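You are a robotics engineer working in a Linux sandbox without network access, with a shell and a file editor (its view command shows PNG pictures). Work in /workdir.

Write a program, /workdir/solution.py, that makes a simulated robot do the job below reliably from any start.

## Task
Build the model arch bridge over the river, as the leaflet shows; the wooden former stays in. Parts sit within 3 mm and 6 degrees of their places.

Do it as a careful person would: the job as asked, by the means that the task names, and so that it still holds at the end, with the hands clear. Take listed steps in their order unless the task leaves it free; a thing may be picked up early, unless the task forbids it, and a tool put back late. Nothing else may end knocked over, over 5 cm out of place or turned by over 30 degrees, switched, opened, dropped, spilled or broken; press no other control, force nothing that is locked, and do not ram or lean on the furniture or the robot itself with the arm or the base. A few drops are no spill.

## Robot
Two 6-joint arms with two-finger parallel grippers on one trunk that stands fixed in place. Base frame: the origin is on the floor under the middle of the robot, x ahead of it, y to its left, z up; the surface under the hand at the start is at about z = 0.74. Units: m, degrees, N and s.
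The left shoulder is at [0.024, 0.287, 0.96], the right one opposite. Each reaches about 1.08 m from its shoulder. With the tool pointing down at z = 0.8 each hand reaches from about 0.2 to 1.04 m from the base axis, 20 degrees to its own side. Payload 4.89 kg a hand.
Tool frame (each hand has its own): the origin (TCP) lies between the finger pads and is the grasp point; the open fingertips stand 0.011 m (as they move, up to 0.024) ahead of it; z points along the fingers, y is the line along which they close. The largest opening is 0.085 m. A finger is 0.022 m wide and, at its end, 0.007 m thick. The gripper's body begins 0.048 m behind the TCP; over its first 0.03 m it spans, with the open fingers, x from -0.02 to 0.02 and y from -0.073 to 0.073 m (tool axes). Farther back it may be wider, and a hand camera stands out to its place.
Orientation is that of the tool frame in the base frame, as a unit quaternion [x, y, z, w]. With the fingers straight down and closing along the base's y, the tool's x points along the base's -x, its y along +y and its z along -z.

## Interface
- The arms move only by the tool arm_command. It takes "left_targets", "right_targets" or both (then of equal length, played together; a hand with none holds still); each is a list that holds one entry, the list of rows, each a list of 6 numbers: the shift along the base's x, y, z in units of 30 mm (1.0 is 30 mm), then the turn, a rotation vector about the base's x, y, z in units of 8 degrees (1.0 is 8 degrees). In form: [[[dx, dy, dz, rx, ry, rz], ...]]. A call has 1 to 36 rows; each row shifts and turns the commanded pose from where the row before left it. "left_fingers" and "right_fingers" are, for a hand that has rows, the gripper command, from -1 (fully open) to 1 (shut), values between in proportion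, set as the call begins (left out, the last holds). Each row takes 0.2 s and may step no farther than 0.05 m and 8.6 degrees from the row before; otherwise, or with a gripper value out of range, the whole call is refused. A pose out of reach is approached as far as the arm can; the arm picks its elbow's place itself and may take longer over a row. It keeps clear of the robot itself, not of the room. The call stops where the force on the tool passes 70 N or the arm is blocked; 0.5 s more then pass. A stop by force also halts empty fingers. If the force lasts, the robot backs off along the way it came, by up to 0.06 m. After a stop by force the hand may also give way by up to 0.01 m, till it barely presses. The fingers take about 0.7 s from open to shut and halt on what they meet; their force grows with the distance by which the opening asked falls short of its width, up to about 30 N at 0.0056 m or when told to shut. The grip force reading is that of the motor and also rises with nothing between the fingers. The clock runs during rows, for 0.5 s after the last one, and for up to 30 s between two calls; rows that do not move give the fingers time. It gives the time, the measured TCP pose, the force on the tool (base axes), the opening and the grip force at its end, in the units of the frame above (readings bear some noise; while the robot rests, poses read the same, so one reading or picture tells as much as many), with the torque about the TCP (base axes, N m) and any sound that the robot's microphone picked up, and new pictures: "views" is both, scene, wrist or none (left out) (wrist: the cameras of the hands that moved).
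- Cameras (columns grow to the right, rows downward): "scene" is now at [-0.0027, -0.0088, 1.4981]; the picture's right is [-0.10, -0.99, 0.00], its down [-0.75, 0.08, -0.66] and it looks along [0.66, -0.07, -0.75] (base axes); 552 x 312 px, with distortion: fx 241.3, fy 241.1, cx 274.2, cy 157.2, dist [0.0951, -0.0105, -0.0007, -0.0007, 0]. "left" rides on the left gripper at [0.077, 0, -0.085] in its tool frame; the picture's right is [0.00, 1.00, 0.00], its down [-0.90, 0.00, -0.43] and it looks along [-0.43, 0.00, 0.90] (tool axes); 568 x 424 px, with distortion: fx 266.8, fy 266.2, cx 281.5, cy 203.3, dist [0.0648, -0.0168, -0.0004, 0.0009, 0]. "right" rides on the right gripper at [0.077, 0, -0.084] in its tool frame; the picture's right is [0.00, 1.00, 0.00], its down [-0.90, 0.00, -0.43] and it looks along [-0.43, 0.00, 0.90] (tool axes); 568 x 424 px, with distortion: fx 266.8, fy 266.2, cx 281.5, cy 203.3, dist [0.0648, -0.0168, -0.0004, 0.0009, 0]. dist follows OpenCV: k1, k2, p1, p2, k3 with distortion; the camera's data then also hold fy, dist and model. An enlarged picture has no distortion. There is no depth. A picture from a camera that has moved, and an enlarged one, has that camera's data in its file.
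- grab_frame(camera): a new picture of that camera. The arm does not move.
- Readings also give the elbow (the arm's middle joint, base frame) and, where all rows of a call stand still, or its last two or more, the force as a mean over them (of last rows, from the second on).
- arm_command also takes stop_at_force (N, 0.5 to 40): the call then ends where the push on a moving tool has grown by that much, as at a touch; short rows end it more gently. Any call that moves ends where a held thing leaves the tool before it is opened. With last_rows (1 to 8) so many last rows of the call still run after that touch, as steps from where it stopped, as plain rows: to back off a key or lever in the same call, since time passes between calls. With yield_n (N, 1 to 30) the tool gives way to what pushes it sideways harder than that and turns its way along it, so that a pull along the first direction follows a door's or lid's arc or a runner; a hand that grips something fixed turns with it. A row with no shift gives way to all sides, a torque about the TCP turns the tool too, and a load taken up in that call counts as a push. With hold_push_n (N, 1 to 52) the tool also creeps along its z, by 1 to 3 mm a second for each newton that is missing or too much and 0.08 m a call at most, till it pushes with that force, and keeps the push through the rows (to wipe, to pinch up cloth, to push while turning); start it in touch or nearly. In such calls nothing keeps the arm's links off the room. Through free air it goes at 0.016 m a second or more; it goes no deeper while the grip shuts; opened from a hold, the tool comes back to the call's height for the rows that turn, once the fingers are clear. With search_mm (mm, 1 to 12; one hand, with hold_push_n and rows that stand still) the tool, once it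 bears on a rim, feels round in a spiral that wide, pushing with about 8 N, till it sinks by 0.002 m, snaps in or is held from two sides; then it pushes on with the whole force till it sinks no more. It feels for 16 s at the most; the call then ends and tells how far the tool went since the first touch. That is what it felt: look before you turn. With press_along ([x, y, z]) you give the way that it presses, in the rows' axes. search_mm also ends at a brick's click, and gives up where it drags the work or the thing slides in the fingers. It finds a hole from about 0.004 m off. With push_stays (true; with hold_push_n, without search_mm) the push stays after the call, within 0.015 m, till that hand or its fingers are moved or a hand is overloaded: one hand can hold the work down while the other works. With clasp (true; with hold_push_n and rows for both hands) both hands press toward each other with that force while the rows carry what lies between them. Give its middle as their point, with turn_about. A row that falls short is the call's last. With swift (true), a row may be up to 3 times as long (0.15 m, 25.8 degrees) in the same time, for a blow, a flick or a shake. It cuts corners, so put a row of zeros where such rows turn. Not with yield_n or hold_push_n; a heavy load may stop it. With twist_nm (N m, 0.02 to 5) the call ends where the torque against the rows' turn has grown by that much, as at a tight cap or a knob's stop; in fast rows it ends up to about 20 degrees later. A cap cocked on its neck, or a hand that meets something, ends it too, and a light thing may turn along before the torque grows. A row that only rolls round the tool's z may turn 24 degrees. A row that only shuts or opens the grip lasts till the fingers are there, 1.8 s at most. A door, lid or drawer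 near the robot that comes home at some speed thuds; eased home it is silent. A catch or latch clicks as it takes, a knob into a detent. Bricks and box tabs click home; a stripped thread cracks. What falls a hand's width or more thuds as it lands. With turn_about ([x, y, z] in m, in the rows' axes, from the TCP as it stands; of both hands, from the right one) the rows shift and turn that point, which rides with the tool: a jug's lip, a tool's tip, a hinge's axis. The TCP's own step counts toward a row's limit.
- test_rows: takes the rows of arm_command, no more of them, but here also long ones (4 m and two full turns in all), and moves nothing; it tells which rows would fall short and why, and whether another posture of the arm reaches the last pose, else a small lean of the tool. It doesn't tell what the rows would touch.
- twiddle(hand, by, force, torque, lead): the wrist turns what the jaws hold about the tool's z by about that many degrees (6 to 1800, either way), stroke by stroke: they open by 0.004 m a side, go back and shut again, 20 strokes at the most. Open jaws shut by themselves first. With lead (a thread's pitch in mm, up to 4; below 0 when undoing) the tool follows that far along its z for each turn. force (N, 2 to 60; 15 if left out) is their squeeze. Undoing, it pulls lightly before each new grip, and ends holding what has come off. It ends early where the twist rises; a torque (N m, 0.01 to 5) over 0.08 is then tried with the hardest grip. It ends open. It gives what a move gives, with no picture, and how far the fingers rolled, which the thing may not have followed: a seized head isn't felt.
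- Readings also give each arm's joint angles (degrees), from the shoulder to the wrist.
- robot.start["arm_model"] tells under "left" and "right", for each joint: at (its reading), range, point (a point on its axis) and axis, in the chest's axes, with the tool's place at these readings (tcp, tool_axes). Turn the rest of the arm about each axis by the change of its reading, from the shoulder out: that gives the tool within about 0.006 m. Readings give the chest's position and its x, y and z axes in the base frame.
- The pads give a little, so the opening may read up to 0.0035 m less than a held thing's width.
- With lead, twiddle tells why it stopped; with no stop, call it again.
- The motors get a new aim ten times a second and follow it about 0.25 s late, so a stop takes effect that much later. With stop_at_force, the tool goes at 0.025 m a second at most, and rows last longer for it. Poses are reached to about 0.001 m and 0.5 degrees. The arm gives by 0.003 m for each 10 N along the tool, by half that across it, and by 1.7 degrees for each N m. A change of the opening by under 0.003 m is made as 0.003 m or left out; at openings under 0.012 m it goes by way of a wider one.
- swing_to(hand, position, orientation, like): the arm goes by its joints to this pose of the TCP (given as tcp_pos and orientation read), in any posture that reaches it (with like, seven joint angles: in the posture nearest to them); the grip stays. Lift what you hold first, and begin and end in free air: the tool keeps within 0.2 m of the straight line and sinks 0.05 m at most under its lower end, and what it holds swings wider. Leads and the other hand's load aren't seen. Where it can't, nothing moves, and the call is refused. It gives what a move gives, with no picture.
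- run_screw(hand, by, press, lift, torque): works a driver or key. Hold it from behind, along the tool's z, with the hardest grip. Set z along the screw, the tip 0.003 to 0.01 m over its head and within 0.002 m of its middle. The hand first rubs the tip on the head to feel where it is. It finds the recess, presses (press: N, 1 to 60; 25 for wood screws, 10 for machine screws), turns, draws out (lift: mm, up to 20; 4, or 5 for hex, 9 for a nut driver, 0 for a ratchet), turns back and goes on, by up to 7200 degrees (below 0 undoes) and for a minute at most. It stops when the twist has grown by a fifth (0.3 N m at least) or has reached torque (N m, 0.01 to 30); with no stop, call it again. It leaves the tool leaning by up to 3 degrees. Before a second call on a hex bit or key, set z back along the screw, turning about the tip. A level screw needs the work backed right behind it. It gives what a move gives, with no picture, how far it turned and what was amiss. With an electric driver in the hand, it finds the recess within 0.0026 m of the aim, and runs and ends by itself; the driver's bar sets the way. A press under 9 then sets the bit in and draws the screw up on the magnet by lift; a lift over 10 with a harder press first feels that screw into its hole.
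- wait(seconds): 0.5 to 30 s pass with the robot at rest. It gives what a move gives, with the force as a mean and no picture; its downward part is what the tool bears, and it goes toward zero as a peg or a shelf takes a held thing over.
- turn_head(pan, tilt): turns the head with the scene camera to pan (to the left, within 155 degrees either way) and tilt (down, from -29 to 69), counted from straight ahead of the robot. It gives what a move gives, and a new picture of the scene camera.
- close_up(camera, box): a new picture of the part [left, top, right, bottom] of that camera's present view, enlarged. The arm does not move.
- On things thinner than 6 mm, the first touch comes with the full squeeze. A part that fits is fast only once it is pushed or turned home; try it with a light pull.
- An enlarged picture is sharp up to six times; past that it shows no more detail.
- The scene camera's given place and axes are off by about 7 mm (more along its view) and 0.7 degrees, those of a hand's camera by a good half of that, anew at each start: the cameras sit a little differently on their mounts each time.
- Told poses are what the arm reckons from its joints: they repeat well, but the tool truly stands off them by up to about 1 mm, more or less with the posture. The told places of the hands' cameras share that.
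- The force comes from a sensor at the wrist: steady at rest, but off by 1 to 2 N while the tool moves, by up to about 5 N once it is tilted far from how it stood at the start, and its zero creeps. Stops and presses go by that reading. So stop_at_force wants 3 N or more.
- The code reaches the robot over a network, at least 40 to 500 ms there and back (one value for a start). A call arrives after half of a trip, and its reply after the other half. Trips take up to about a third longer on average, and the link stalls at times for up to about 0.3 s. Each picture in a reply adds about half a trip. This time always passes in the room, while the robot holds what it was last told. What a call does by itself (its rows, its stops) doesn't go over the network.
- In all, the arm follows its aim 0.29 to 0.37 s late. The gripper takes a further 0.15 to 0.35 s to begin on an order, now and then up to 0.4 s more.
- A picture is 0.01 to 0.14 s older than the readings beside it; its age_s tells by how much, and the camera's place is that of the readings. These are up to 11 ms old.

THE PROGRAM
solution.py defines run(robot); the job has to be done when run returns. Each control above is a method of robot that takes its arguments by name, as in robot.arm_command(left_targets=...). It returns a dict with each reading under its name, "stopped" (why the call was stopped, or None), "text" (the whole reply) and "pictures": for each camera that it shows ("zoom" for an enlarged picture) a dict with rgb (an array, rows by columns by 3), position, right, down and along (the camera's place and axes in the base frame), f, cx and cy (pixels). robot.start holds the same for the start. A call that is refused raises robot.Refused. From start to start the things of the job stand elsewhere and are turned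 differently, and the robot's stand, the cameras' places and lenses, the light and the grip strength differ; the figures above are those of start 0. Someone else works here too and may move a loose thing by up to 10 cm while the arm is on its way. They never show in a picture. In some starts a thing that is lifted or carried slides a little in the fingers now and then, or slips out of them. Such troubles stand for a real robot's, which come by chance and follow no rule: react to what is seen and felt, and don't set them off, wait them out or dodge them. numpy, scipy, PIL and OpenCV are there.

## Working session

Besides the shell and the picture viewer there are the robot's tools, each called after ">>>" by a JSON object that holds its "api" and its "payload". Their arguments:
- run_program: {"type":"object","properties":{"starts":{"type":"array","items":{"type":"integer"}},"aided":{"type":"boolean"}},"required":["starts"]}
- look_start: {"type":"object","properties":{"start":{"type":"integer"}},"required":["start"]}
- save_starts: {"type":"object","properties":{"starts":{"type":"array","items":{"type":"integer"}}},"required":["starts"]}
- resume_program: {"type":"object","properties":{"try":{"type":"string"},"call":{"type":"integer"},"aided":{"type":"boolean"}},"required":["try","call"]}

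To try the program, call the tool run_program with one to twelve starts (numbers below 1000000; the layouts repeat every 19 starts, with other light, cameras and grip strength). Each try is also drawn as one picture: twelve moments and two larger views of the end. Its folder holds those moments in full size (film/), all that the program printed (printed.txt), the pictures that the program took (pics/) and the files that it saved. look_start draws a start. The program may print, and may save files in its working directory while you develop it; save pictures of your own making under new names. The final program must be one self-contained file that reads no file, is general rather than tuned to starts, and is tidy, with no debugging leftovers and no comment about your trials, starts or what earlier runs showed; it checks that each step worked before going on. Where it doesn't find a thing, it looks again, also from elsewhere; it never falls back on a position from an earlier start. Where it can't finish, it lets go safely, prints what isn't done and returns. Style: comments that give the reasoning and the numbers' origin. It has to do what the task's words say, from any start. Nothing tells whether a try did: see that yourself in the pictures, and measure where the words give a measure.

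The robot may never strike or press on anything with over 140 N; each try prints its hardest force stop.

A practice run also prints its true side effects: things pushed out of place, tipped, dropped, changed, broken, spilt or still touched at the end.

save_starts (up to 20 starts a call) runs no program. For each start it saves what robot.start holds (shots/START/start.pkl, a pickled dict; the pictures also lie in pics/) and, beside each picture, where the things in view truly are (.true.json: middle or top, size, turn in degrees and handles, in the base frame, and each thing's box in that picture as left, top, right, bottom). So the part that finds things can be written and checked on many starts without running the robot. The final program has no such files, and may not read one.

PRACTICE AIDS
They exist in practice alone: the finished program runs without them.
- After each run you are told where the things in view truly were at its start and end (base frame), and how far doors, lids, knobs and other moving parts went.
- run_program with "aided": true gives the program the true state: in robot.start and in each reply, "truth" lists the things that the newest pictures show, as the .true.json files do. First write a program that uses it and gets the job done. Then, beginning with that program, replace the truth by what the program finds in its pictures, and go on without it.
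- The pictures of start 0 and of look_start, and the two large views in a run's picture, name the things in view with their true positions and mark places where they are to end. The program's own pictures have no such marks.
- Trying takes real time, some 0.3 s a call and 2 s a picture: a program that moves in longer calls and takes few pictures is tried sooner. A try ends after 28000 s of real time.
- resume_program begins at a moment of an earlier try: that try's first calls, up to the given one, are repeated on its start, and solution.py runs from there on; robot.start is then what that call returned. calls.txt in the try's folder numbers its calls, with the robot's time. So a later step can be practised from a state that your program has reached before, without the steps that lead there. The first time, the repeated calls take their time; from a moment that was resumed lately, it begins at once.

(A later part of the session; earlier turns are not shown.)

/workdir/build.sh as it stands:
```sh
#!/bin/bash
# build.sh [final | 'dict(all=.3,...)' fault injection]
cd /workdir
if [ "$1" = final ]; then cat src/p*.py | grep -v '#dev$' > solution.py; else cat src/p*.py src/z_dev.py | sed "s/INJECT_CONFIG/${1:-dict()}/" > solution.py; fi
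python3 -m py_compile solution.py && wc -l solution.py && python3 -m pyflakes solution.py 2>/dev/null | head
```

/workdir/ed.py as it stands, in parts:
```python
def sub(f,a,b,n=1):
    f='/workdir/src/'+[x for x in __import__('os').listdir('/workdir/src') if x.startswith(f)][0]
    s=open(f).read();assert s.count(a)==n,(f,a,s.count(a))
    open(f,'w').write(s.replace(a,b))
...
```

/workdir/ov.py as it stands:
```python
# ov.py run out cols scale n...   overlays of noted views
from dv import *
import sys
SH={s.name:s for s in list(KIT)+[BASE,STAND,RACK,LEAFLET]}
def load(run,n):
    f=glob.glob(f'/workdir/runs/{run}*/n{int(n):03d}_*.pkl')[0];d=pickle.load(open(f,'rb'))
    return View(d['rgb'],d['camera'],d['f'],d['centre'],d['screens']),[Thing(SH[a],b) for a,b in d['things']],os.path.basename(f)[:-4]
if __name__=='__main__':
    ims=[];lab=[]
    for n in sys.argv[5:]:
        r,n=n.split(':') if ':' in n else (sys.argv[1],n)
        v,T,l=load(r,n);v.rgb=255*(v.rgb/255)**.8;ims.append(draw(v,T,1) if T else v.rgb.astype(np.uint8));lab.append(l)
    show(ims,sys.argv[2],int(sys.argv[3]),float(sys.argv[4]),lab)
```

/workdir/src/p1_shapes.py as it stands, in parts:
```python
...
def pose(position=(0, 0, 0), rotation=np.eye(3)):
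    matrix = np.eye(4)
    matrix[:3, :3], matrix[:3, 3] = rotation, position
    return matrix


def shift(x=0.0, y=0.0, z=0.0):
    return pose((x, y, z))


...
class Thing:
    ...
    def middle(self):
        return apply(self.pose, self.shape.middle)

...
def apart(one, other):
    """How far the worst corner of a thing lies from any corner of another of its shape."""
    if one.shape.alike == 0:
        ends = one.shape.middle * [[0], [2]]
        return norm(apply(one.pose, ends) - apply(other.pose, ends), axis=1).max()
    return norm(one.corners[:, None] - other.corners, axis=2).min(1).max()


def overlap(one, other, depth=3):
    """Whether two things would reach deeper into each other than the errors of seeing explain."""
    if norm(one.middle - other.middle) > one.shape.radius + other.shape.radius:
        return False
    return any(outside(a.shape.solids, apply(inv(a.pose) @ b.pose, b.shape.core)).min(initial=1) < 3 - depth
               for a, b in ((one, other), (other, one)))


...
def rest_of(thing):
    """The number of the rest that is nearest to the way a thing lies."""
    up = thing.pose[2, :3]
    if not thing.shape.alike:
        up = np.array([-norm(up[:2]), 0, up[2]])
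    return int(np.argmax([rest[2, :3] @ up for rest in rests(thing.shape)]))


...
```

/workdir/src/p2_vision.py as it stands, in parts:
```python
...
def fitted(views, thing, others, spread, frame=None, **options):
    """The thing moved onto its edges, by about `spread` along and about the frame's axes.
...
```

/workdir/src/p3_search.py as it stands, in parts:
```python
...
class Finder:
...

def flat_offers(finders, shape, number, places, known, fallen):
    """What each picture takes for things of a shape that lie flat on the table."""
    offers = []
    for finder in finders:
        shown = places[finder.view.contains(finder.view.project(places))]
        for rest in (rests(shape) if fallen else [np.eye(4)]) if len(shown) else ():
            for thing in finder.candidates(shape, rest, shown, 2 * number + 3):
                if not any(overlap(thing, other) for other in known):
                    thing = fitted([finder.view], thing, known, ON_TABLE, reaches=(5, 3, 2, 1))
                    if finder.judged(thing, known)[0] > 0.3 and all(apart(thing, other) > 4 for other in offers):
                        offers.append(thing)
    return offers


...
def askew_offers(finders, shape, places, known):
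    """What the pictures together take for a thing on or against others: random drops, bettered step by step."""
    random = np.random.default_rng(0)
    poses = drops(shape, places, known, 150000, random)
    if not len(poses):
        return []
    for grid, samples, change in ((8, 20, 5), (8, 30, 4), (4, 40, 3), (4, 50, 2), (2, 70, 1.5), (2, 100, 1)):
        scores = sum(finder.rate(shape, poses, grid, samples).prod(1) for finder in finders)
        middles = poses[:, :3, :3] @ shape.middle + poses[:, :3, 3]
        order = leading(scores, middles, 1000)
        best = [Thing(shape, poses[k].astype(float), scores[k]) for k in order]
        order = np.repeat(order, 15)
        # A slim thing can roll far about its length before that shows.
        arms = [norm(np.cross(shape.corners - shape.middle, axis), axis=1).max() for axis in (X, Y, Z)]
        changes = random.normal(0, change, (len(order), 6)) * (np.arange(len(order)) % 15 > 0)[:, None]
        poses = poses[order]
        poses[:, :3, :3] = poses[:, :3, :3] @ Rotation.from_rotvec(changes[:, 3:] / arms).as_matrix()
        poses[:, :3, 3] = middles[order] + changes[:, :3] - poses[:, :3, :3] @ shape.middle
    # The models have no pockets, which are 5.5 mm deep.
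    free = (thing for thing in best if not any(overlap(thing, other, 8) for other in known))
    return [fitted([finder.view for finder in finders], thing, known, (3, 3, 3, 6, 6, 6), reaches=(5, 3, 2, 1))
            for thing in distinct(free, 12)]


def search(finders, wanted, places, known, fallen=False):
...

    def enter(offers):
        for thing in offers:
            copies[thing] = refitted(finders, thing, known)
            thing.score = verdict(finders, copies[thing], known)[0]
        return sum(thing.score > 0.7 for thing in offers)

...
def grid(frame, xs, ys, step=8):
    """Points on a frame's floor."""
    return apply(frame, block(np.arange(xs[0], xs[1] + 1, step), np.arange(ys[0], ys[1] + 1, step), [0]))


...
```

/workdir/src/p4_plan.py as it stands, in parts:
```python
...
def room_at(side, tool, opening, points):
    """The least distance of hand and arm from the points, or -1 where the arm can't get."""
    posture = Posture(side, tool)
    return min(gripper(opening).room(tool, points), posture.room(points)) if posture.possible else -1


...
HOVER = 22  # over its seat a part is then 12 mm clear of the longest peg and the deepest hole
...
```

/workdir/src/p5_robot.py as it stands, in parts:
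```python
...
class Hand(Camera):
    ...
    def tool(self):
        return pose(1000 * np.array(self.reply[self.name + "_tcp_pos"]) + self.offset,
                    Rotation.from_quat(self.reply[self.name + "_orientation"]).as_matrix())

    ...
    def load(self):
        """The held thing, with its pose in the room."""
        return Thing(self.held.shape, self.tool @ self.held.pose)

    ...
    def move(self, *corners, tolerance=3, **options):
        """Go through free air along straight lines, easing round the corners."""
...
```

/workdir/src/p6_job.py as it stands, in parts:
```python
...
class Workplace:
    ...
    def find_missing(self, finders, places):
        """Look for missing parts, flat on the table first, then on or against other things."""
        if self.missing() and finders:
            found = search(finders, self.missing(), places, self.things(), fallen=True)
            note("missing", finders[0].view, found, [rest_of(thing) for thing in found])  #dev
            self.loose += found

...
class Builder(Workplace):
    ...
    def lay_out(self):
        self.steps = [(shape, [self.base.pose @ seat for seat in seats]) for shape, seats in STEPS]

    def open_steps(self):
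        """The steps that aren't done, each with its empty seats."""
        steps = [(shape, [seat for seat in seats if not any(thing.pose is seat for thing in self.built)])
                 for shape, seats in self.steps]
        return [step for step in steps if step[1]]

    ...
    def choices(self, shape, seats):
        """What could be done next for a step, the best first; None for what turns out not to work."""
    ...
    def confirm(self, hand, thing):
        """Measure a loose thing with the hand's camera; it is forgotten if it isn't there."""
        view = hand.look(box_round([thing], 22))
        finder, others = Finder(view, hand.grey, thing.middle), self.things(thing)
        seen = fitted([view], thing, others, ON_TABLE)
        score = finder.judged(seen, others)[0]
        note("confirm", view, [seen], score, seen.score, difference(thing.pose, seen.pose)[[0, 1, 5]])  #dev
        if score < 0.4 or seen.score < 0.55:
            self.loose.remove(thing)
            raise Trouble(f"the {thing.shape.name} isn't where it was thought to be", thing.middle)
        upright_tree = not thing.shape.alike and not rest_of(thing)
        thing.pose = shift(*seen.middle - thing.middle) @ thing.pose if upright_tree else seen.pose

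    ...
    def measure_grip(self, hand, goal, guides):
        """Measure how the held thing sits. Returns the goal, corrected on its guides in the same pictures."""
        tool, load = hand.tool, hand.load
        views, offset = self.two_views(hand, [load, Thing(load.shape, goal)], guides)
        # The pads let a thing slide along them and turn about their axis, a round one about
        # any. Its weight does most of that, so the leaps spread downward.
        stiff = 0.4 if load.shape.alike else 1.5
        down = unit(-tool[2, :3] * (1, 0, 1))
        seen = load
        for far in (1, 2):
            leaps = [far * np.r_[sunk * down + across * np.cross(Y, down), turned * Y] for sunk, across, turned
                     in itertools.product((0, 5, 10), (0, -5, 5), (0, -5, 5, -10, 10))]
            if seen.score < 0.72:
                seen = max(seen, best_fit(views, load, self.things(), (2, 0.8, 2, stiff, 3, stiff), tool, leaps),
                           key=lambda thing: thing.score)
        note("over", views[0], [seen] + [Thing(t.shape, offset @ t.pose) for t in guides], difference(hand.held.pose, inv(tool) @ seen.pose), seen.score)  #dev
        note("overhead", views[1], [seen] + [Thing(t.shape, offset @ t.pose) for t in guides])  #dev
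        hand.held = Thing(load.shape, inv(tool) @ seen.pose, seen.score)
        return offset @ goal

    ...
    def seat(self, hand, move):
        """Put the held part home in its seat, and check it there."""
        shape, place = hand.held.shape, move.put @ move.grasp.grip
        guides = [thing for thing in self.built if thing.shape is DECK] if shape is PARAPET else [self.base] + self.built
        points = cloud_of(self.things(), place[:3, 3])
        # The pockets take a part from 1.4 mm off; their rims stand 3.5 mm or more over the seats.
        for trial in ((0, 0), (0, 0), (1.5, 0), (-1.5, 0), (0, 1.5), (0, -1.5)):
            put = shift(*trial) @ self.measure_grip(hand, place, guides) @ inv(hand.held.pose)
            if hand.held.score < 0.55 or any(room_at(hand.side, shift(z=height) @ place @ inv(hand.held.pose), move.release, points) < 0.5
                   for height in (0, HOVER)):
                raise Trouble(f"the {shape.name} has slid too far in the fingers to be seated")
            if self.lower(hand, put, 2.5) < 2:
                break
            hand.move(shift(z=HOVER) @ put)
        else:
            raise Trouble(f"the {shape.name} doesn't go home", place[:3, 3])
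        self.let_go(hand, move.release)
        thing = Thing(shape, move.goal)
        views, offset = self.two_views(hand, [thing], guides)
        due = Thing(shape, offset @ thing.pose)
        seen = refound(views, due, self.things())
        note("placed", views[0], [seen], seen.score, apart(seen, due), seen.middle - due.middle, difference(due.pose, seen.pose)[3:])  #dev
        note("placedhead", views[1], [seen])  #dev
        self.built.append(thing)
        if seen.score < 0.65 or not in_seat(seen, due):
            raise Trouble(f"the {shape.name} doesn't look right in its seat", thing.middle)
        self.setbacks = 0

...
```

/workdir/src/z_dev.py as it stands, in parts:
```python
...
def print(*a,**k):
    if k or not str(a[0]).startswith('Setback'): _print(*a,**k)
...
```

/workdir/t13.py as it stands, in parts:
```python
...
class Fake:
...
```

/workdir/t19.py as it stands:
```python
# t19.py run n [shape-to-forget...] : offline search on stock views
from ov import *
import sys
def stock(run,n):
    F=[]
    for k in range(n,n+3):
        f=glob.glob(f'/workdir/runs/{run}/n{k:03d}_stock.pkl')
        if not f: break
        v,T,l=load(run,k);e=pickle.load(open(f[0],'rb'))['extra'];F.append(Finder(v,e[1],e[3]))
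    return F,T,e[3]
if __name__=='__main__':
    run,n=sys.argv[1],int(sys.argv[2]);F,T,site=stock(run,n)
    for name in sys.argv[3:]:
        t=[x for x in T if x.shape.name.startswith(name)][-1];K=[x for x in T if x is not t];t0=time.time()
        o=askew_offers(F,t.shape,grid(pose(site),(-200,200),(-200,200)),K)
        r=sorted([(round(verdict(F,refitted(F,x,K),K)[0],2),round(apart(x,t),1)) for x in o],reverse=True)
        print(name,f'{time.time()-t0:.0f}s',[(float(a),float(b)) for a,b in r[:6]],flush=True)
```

View /workdir/v/o.png

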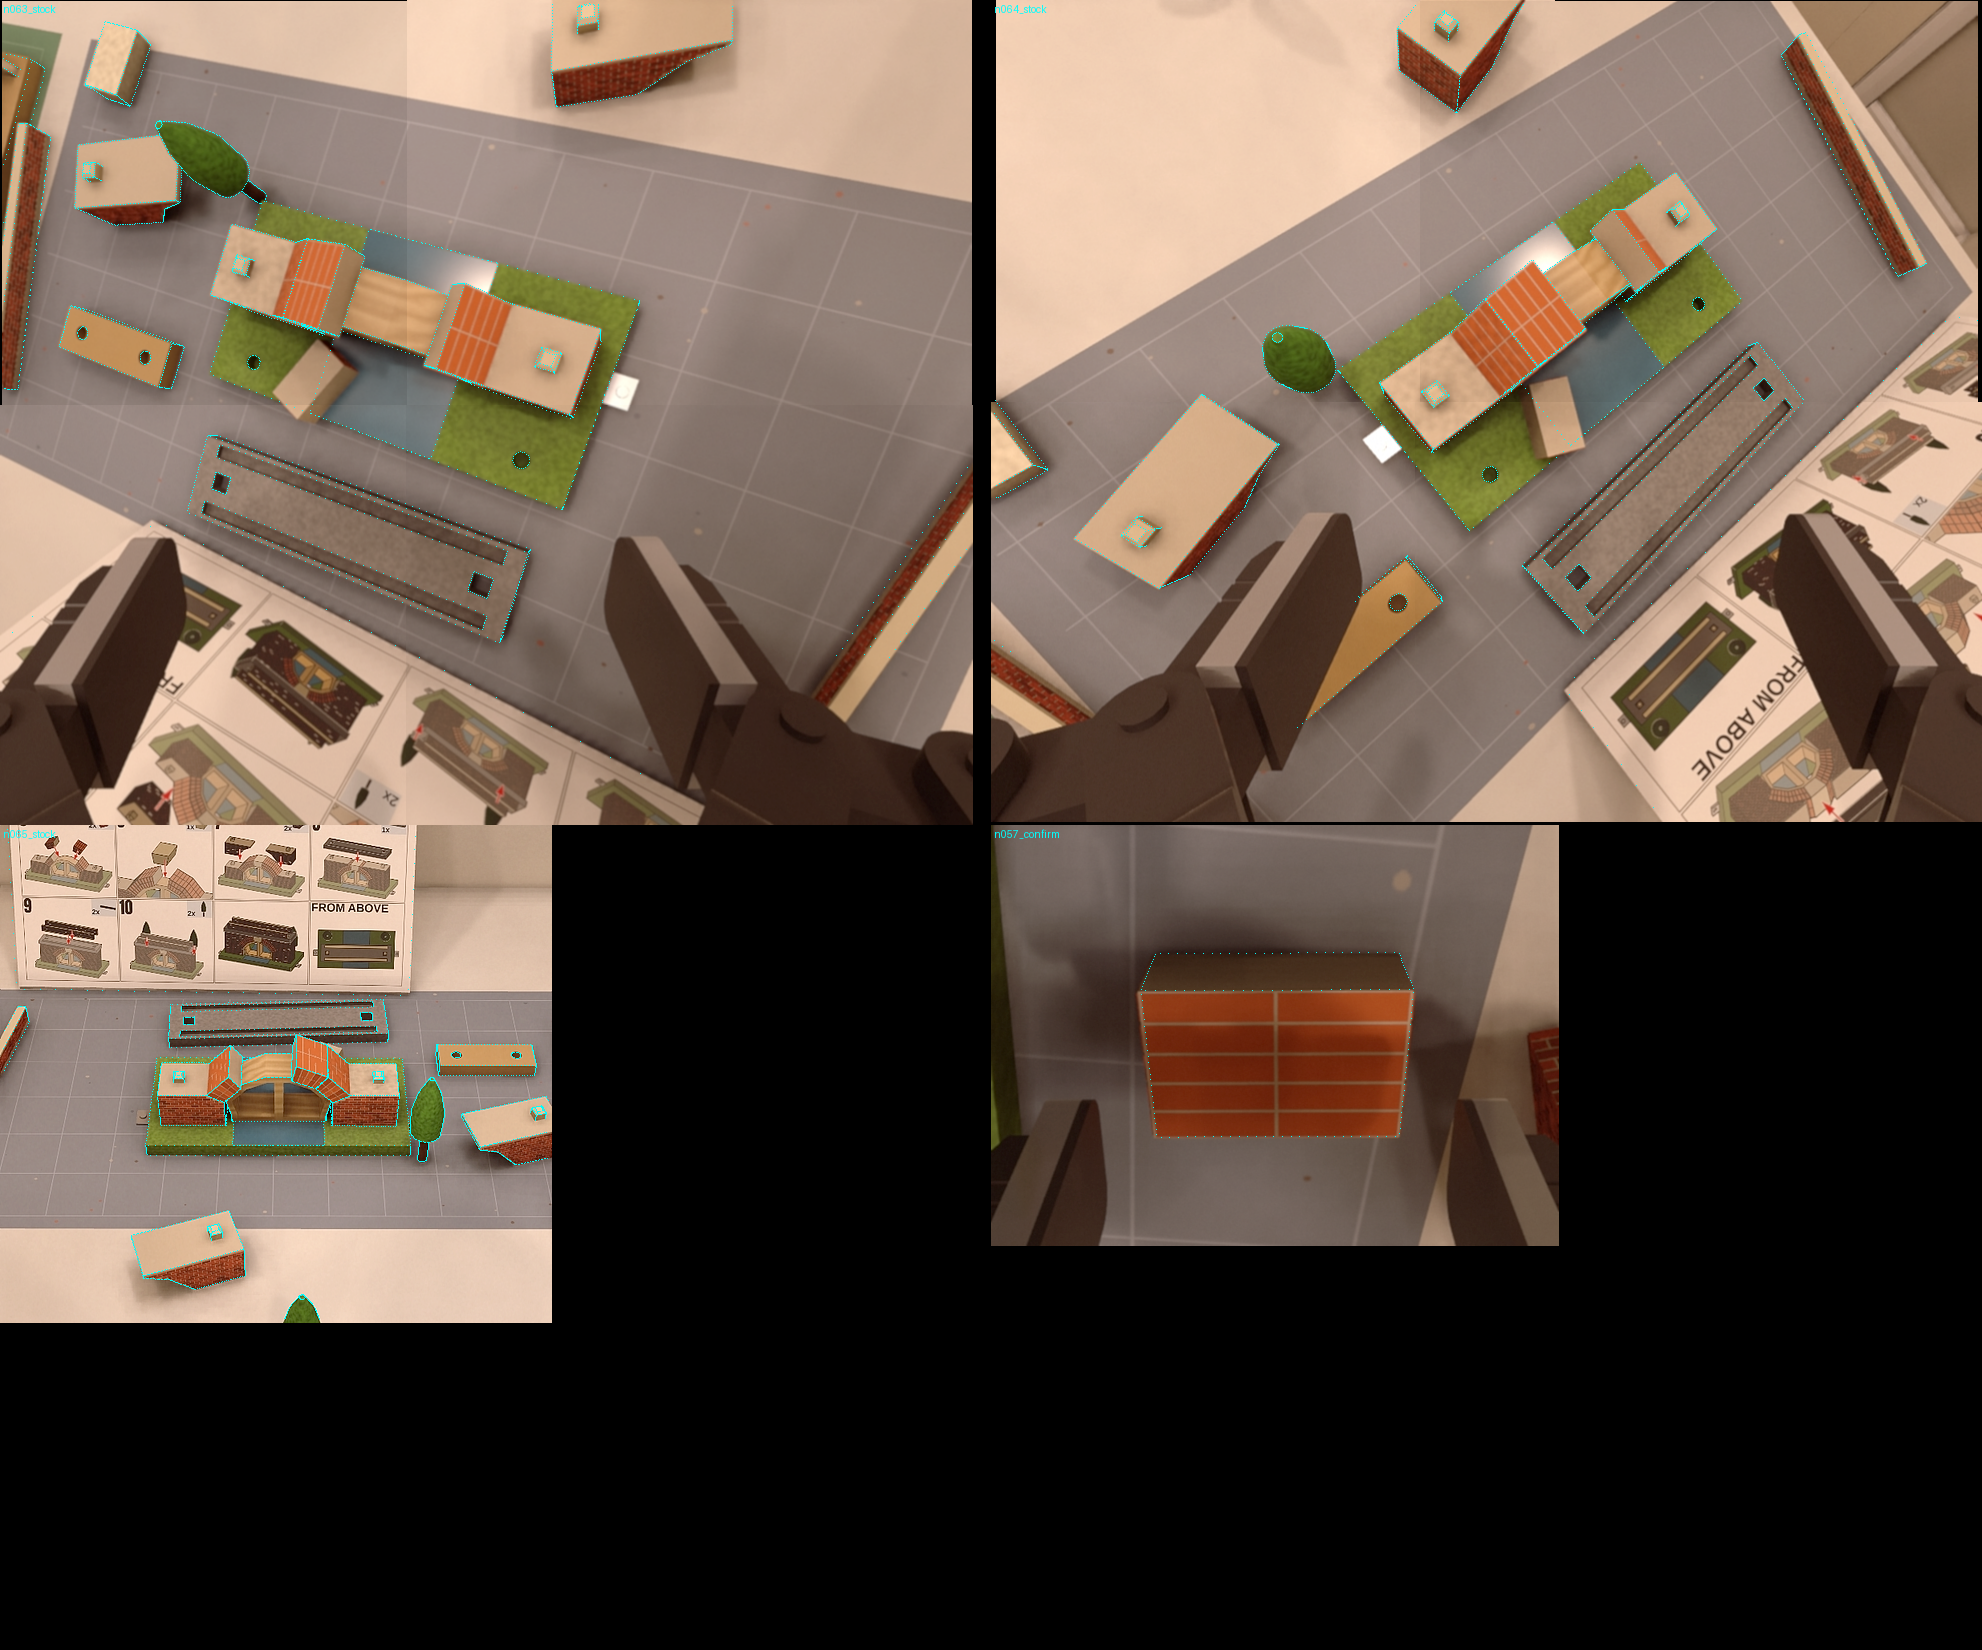

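```bash
cd /workdir && python3 ov.py 017_start30 v/o.png 4 .75 28 29 38 39 40 41 67 68 69 79 42 2>&1 | tail -3; awk -F'[][ ]' '$2>=249 && $2<=266' runs/017_start30/log.txt | cut -c1-180
```

```text
[249 644s 591r] stock #62 grey [106.11  98.64 100.58] site [868.17 -21.19 740.17] 4 12
[249 644s 591r] stock #63 grey [126.93 116.55 119.41] site [868.17 -21.19 740.17] 4 12
[249 644s 591r] stock #64 grey [99.75 88.95 92.17] site [868.17 -21.19 740.17] 4 12
[249 644s 606r] missing #65 former 0.90 [869. -21. 782.]; [3]
[249 644s 606r] recheck parapet False 0.69 0.53 0.70 0.41 0.29
[249 644s 606r] recheck arch segment False 0.00 0.00 0.00 0.00 0.00
[249 644s 606r] recheck tree False 0.00 0.00 0.00 0.00 0.00
[249 644s 606r] recheck spandrel False 0.00 0.00 0.00 0.00 0.00
[249 644s 606r] recheck deck False 0.86 2.76 0.93 0.00 0.00
[249 644s 607r] recheck parapet False 0.69 1.21 0.77 0.37 0.34
[249 644s 607r] recheck spandrel False 0.82 2.66 0.92 0.13 0.12
[249 644s 607r] recheck tree False 0.84 1.00 0.99 0.45 0.45
[249 644s 607r] recheck arch segment False 0.88 1.05 0.98 0.15 0.04
[249 644s 607r] recheck arch segment False 0.00 0.00 0.00 0.00 0.00
[249 644s 607r] recheck keystone False 0.00 0.00 0.00 0.00 0.00
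[249 644s 607r] recheck arch segment False 0.84 1.00 0.91 0.97 0.79
[249 644s 607r] recheck former False 0.90 3.00 0.93 0.07 0.05
[249 644s 607r] recheck abutment True 0.80 2.79 0.90 0.87 0.77
[249 644s 607r] recheck abutment True 0.81 2.68 0.88 0.82 0.72
[249 644s 608r] move former right [868.83 -21.08 782.31] 3 18.49 to [423.44 217.14 791.91] [ 0.41 -0.02 -0.91] [ 0.3   0.16 -0.94] 46 46
[251 670s 621r] confirm #66 0.86 0.98 [ 0.22  0.36 -0.34]
[254 679s 626r] shut 31.80 32 [-0.4  0.1  1.5] [ 0.27 -0.2   0.37  0.16 -0.01  0.19]
[258 688s 640r] guides [0. 0. 0. 0. 0. 0. 0.] 0.00
[258 688s 640r] over #67 [ 0.62  0.66 -0.14 -0.2   0.26 -0.05] 0.96
[258 688s 640r] overhead #68
[260 696s 647r] seat [-0.71  0.15 -0.45 -0.21 -0.06  0.18] [ 0.3 -0.6  4.2]
[264 701s 652r] confirm #69 0.26 0.36 [-0.92 -0.07 -2.11]
[264 701s 652r] TROUBLE the former isn't where it was thought to be
```

View /workdir/v/o.png

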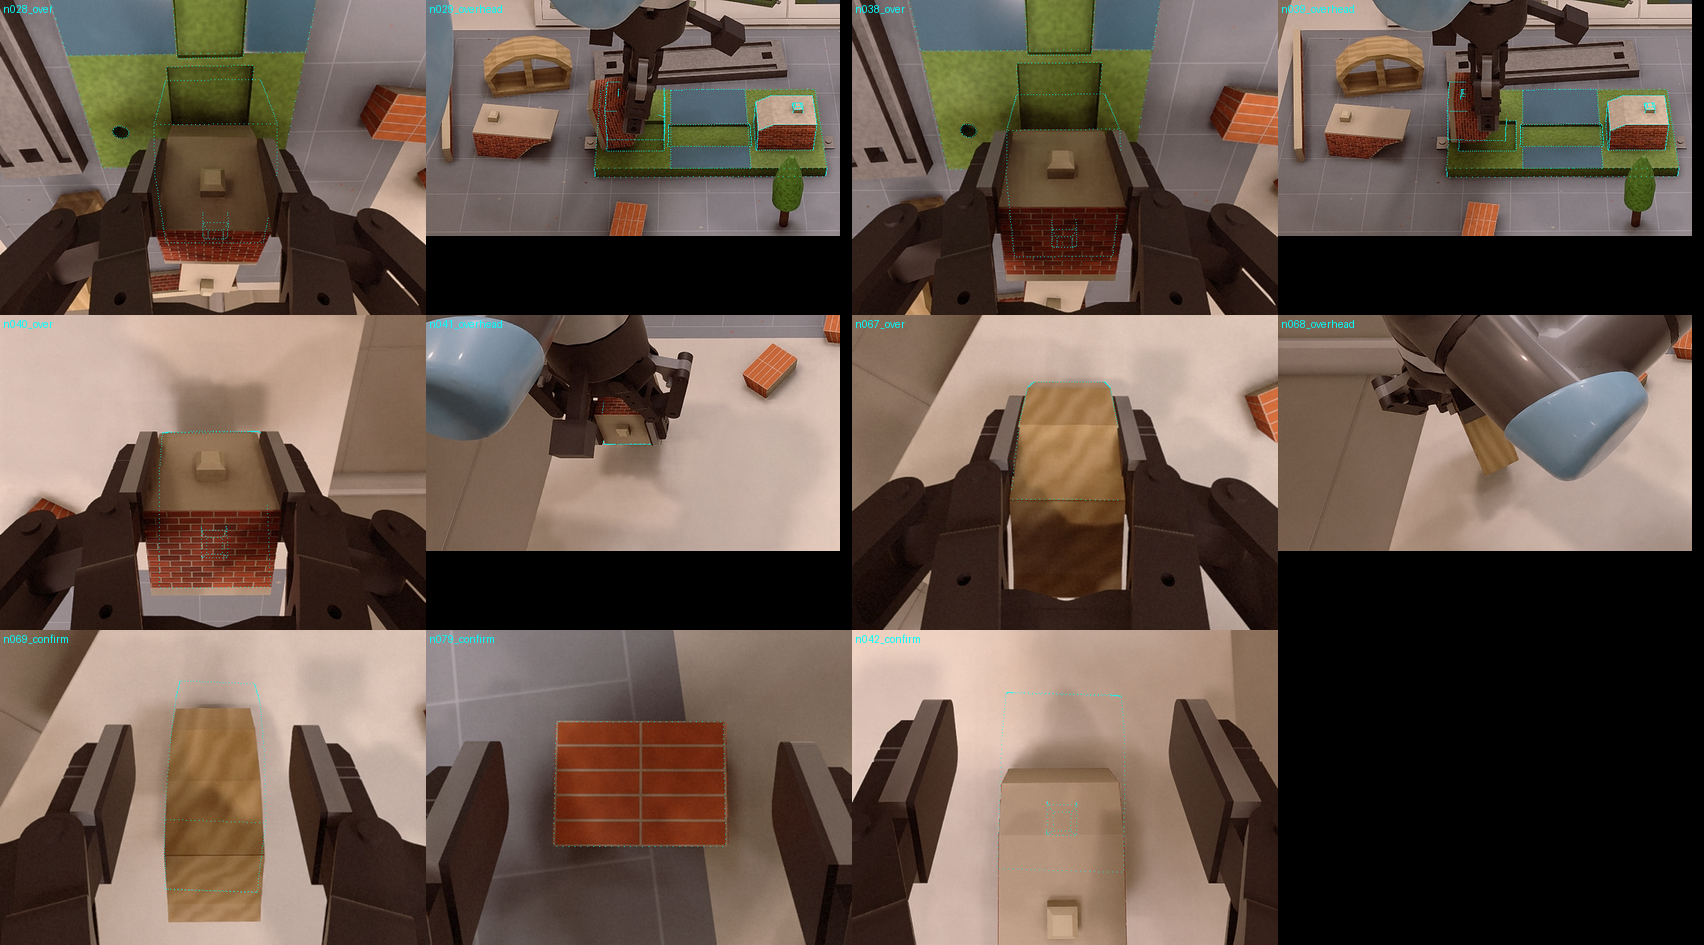

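```bash
cd /workdir && python3 - <<'Q'
import glob,re,collections,numpy as np
num=lambda s:[float(x) for x in re.findall(r'-?\d+\.?\d*',s)]
over=collections.defaultdict(list);conf=[]
for d in sorted(glob.glob('runs/01[4-7]*')):
    name=None
    for l in open(d+'/log.txt'):
        w=l.split('] ',1)[-1];t=w.split(' ')[0]
        if t=='move': name=w.split()[1]
        if t=='over': n=num(w);over[name].append((n[7],d[5:],int(n[0])))
        if t=='confirm': n=num(w);conf.append((n[1],n[2],d[5:],int(n[0]),name))
for k,v in over.items():
    v.sort();print(k,len(v),np.median([x[0] for x in v]),[x for x in v[:9] if x[0]<.86])
conf.sort();print(len(conf));print([c for c in conf if c[0]<.6 or c[1]<.75])
Q
sed -n 120,183p src/p2_vision.py
```

```text
abutment 38 0.945 [(-0.57, '014_start1', 20), (-0.35, '014_start5', 16), (0.02, '014_start5', 25), (0.22, '014_start12', 20), (0.29, '014_start12', 16), (0.49, '014_start1', 16), (0.62, '017_start30', 28), (0.66, '017_start30', 38), (0.68, '017_start30', 40)]
former 18 0.915 [(-0.15, '014_start5', 29), (0.02, '014_start1', 25), (0.42, '016_start25', 35), (0.44, '014_start12', 24)]
arch 63 0.94 [(-0.49, '014_start1', 41), (-0.35, '014_start1', 29), (-0.15, '014_start5', 52), (-0.01, '014_start5', 50), (0.15, '014_start12', 41), (0.15, '014_start5', 37), (0.3, '014_start12', 37), (0.41, '014_start1', 37), (0.54, '014_start1', 33)]
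keystone 15 0.92 [(-0.68, '014_start1', 45), (0.53, '014_start5', 56), (0.55, '014_start12', 45)]
spandrel 29 0.92 [(0.16, '014_start1', 53), (0.3, '014_start12', 49), (0.34, '014_start1', 49), (0.54, '014_start12', 53)]
deck 13 0.93 [(-0.13, '014_start5', 68), (0.06, '014_start1', 57), (0.25, '014_start12', 57)]
parapet 32 0.89 [(-0.62, '014_start5', 76), (-0.54, '014_start5', 72), (0.21, '014_start1', 61), (0.27, '014_start1', 65), (0.6, '014_start12', 61), (0.83, '015_start12', 81), (0.84, '015_start12', 85), (0.85, '016_start23', 92)]
tree 34 0.915 [(-0.21, '014_start5', 80), (0.12, '014_start1', 73), (0.25, '014_start12', 80), (0.5, '014_start1', 69), (0.5, '014_start12', 73), (0.51, '014_start1', 75)]
296
[(0.02, 0.1, '017_start28', 27, 'abutment'), (0.02, 0.21, '014_start5', 44, 'arch'), (0.06, 0.1, '015_start12', 45, 'arch'), (0.09, 0.2, '016_start27', 30, 'abutment'), (0.12, 0.15, '017_start30', 42, 'abutment'), (0.26, 0.36, '017_start30', 69, 'former'), (0.27, 0.57, '016_start26', 53, 'arch'), (0.3, 1.0, '017_start30', 79, 'arch'), (0.4, 0.4, '016_start25', 38, 'former'), (0.47, 0.42, '016_start27', 81, 'keystone'), (0.48, 0.93, '017_start28', 57, 'arch'), (0.5, 0.97, '016_start23', 56, 'arch'), (0.5, 1.0, '016_start25', 63, 'arch'), (0.54, 1.0, '015_start2', 45, 'arch'), (0.55, 0.62, '016_start25', 37, 'former'), (0.56, 0.99, '016_start25', 68, 'arch'), (0.58, 0.99, '017_start30', 94, 'arch')]
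        arranged, found = arrange(values), []
        for view, camera, thing in arranged:
            view.camera = camera
            company = [other for shown, _, other in arranged if shown is view and other is not thing]
            found.append(find_edges(view, thing, [*others, *company], reach))
        if not any(found):
            return values, 0.0
        trust, good, scale = (np.concatenate(column) for column in zip(*[
            (edges.trust, edges.found, np.full(len(edges.found), edges.scale)) for edges in found if edges]))
        # Errors of model and lens are shared between neighbouring samples, so a
        # sample counts as good to no better than 0.7 mm or a pixel.
        noise, tolerance = np.maximum(0.7 * scale, 1), np.maximum(reach / 3 * scale, 0.5)
        start, origin = misses(values), values
        slopes = np.array([(misses(values + step) - start) * 100
                           for step in np.diag(spread / 100)]).T
        for _ in range(5):
            miss = start + slopes @ ((values - origin) / spread)
            weighted = slopes.T * trust / noise ** 2 / (1 + (miss / tolerance) ** 2)
            values = values - spread * np.linalg.solve(
                weighted @ slopes + np.eye(len(spread)), weighted @ miss + values / spread)
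        support = np.mean(good & (np.abs(misses(values)) < np.maximum(0.6 * scale, 1)))
    for view, camera, _ in arrange(values):
        view.camera = camera
    return values, support


def fitted(views, thing, others, spread, frame=None, **options):
    """The thing moved onto its edges, by about `spread` along and about the frame's axes.

    The default frame has the robot's axes and lies in the thing's middle.
    """
    frame = pose(thing.middle) if frame is None else frame
    local = inv(frame) @ thing.pose
    values, support = fit(
        lambda change: [(view, view.camera, Thing(thing.shape, frame @ nudge(change) @ local)) for view in views],
        spread, [other for other in others if other is not thing], **options)
    return Thing(thing.shape, frame @ nudge(values) @ local, support)


def best_fit(views, thing, others, spread, frame, leaps):
    """The best of the fits that begin at leaps from a thing's pose, since one fit reaches only 4 mm.

    A leap is three shifts and three turns in the frame, all in mm at the thing's far end.
    """
    local, best = inv(frame) @ thing.pose, Thing(thing.shape, thing.pose, -1)
    arms = [norm(np.cross(apply(local, thing.shape.corners), axis), axis=1).max() for axis in (X, Y, Z)]
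    for leap in sorted(leaps, key=norm):
        guess = frame @ nudge(np.r_[leap[:3], np.degrees(np.divide(leap[3:], arms))]) @ local
        seen = fitted(views, Thing(thing.shape, guess), others, spread, frame)
        seen.score -= 0.004 * apart(seen, thing)
        best = max(best, seen, key=lambda each: each.score)
        if best.score > 0.87:  # bricks and grain lend a wrong fit up to 0.82
            break
    return best


def refound(views, thing, others):
    """A thing that should be in its seat, where the pictures show it."""
    leaps = [size * axis for axis in np.eye(6) for size in (5, -5, 10, -10)]
    leaps = [np.zeros(6)] + [leap for leap in leaps if leap[2] >= 0]  # it can't sink into its seat
    return best_fit(views, thing, others, (1.5, 1.5, 1, 3, 3, 3), thing.pose, leaps)


ON_TABLE = (5, 5, 0.01, 0.01, 0.01, 8)  # a spread that lets a thing slide and turn only
```

```bash
cd /workdir && cat ed.py | head -20; python3 - <<'Q'
from ed import *
sub('p3','''    # The models have no pockets, which are 5.5 mm deep.
    free = (thing for thing in best if not any(overlap(thing, other, 8) for other in known))
    return [fitted([finder.view for finder in finders], thing, known, (3, 3, 3, 6, 6, 6), reaches=(5, 3, 2, 1))
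            for thing in distinct(free, 12)]
''','''    return [fitted([finder.view for finder in finders], thing, known, (3, 3, 3, 6, 6, 6), reaches=(5, 3, 2, 1))
            for thing in distinct((thing for thing in best if has_room(thing, known)), 12)]
''')
sub('p3','''def flat_offers(''','''def has_room(thing, known):
    """Whether a thing could be there beside the known ones. The models lack their pockets, 5.5 mm deep."""
    return not any(overlap(thing, other, 8) or (other.shape is thing.shape and apart(thing, other) < 15)
                   for other in known)


def flat_offers(''')
sub('p3','''    def enter(offers):
        for thing in offers:''','''    def enter(offers):
        offers = [thing for thing in offers if has_room(thing, known)]
        for thing in offers:''')
sub('p6','''        if score < 0.4 or seen.score < 0.55:
''','''        # In the arm's shadow the colours fade, so a close fit of the edges may make up for them.
        if seen.score < max(0.55, 1.1 - score):
''')
sub('p6',"            if seen.score < 0.72:\n","            if seen.score < 0.8:\n")
sub('p6','''            if hand.held.score < 0.55 or any(room_at(hand.side, shift(z=height) @ place @ inv(hand.held.pose), move.release, points) < 0.5
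                   for height in (0, HOVER)):
''','''            room = min(room_at(hand.side, shift(z=height) @ put, move.release, points) for height in (0, HOVER))
            if hand.held.score < 0.72 or room < 0.5:  # a true fit scores over 0.8
''')
Q
./build.sh; cat > t21.py <<'Q'
# t21.py run n : search for the missing parts in the stock views, then plan
from t19 import *
from t13 import *
run,n=sys.argv[1],int(sys.argv[2]);F,T,site=stock(run,n)
e=pickle.load(open(glob.glob(f'/workdir/runs/{run}/n{n:03d}_stock.pkl')[0],'rb'))['extra'];nf,nl=e[4:6]
b=Builder(Fake());b.base=T[0];b.fixtures=T[:nf];b.loose=T[nf:nf+nl];b.lay_out()
for t in T[nf+nl:]:
    b.built.append(Thing(t.shape,min((s for sh,se in b.steps if sh is t.shape for s in se),key=lambda s:norm(s-t.pose))))
t0=time.time();b.find_missing(F,grid(pose(site),(-200,200),(-200,200)));print(time.time()-t0,[(t.shape.name,round(t.score,2),t.middle.round(),rest_of(t)) for t in b.loose[nl:]])
shape,seats=b.open_steps()[0];t0=time.time();a=next(filter(None,b.choices(shape,seats)),None);print(time.time()-t0,a and a.func.__name__)
if a and a.func.__name__=='carry': m=a.args[0];print(m.thing.shape.name,m.side,m.cost,m.goal[:3,3],m.grasp.tool[:3,2],m.grasp.tool[:3,1])
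Q
python3 t21.py 017_start28 63
```

```text
def sub(f,a,b,n=1):
    f='/workdir/src/'+[x for x in __import__('os').listdir('/workdir/src') if x.startswith(f)][0]
    s=open(f).read();assert s.count(a)==n,(f,a,s.count(a))
    open(f,'w').write(s.replace(a,b))
def cut(f,a,b,new):
    "replace from the start of a up to the start of b"
    f='/workdir/src/'+[x for x in __import__('os').listdir('/workdir/src') if x.startswith(f)][0]
    s=open(f).read();assert s.count(a)==1,(a,s.count(a));i=s.index(a);j=s.index(b,i+1) if b else len(s)
    open(f,'w').write(s[:i]+new+s[j:])
2122 solution.py
10.536765575408936 [('arch segment', np.float64(0.82), array([807., -21., 764.]), 3)]
100.83091616630554 drag
```

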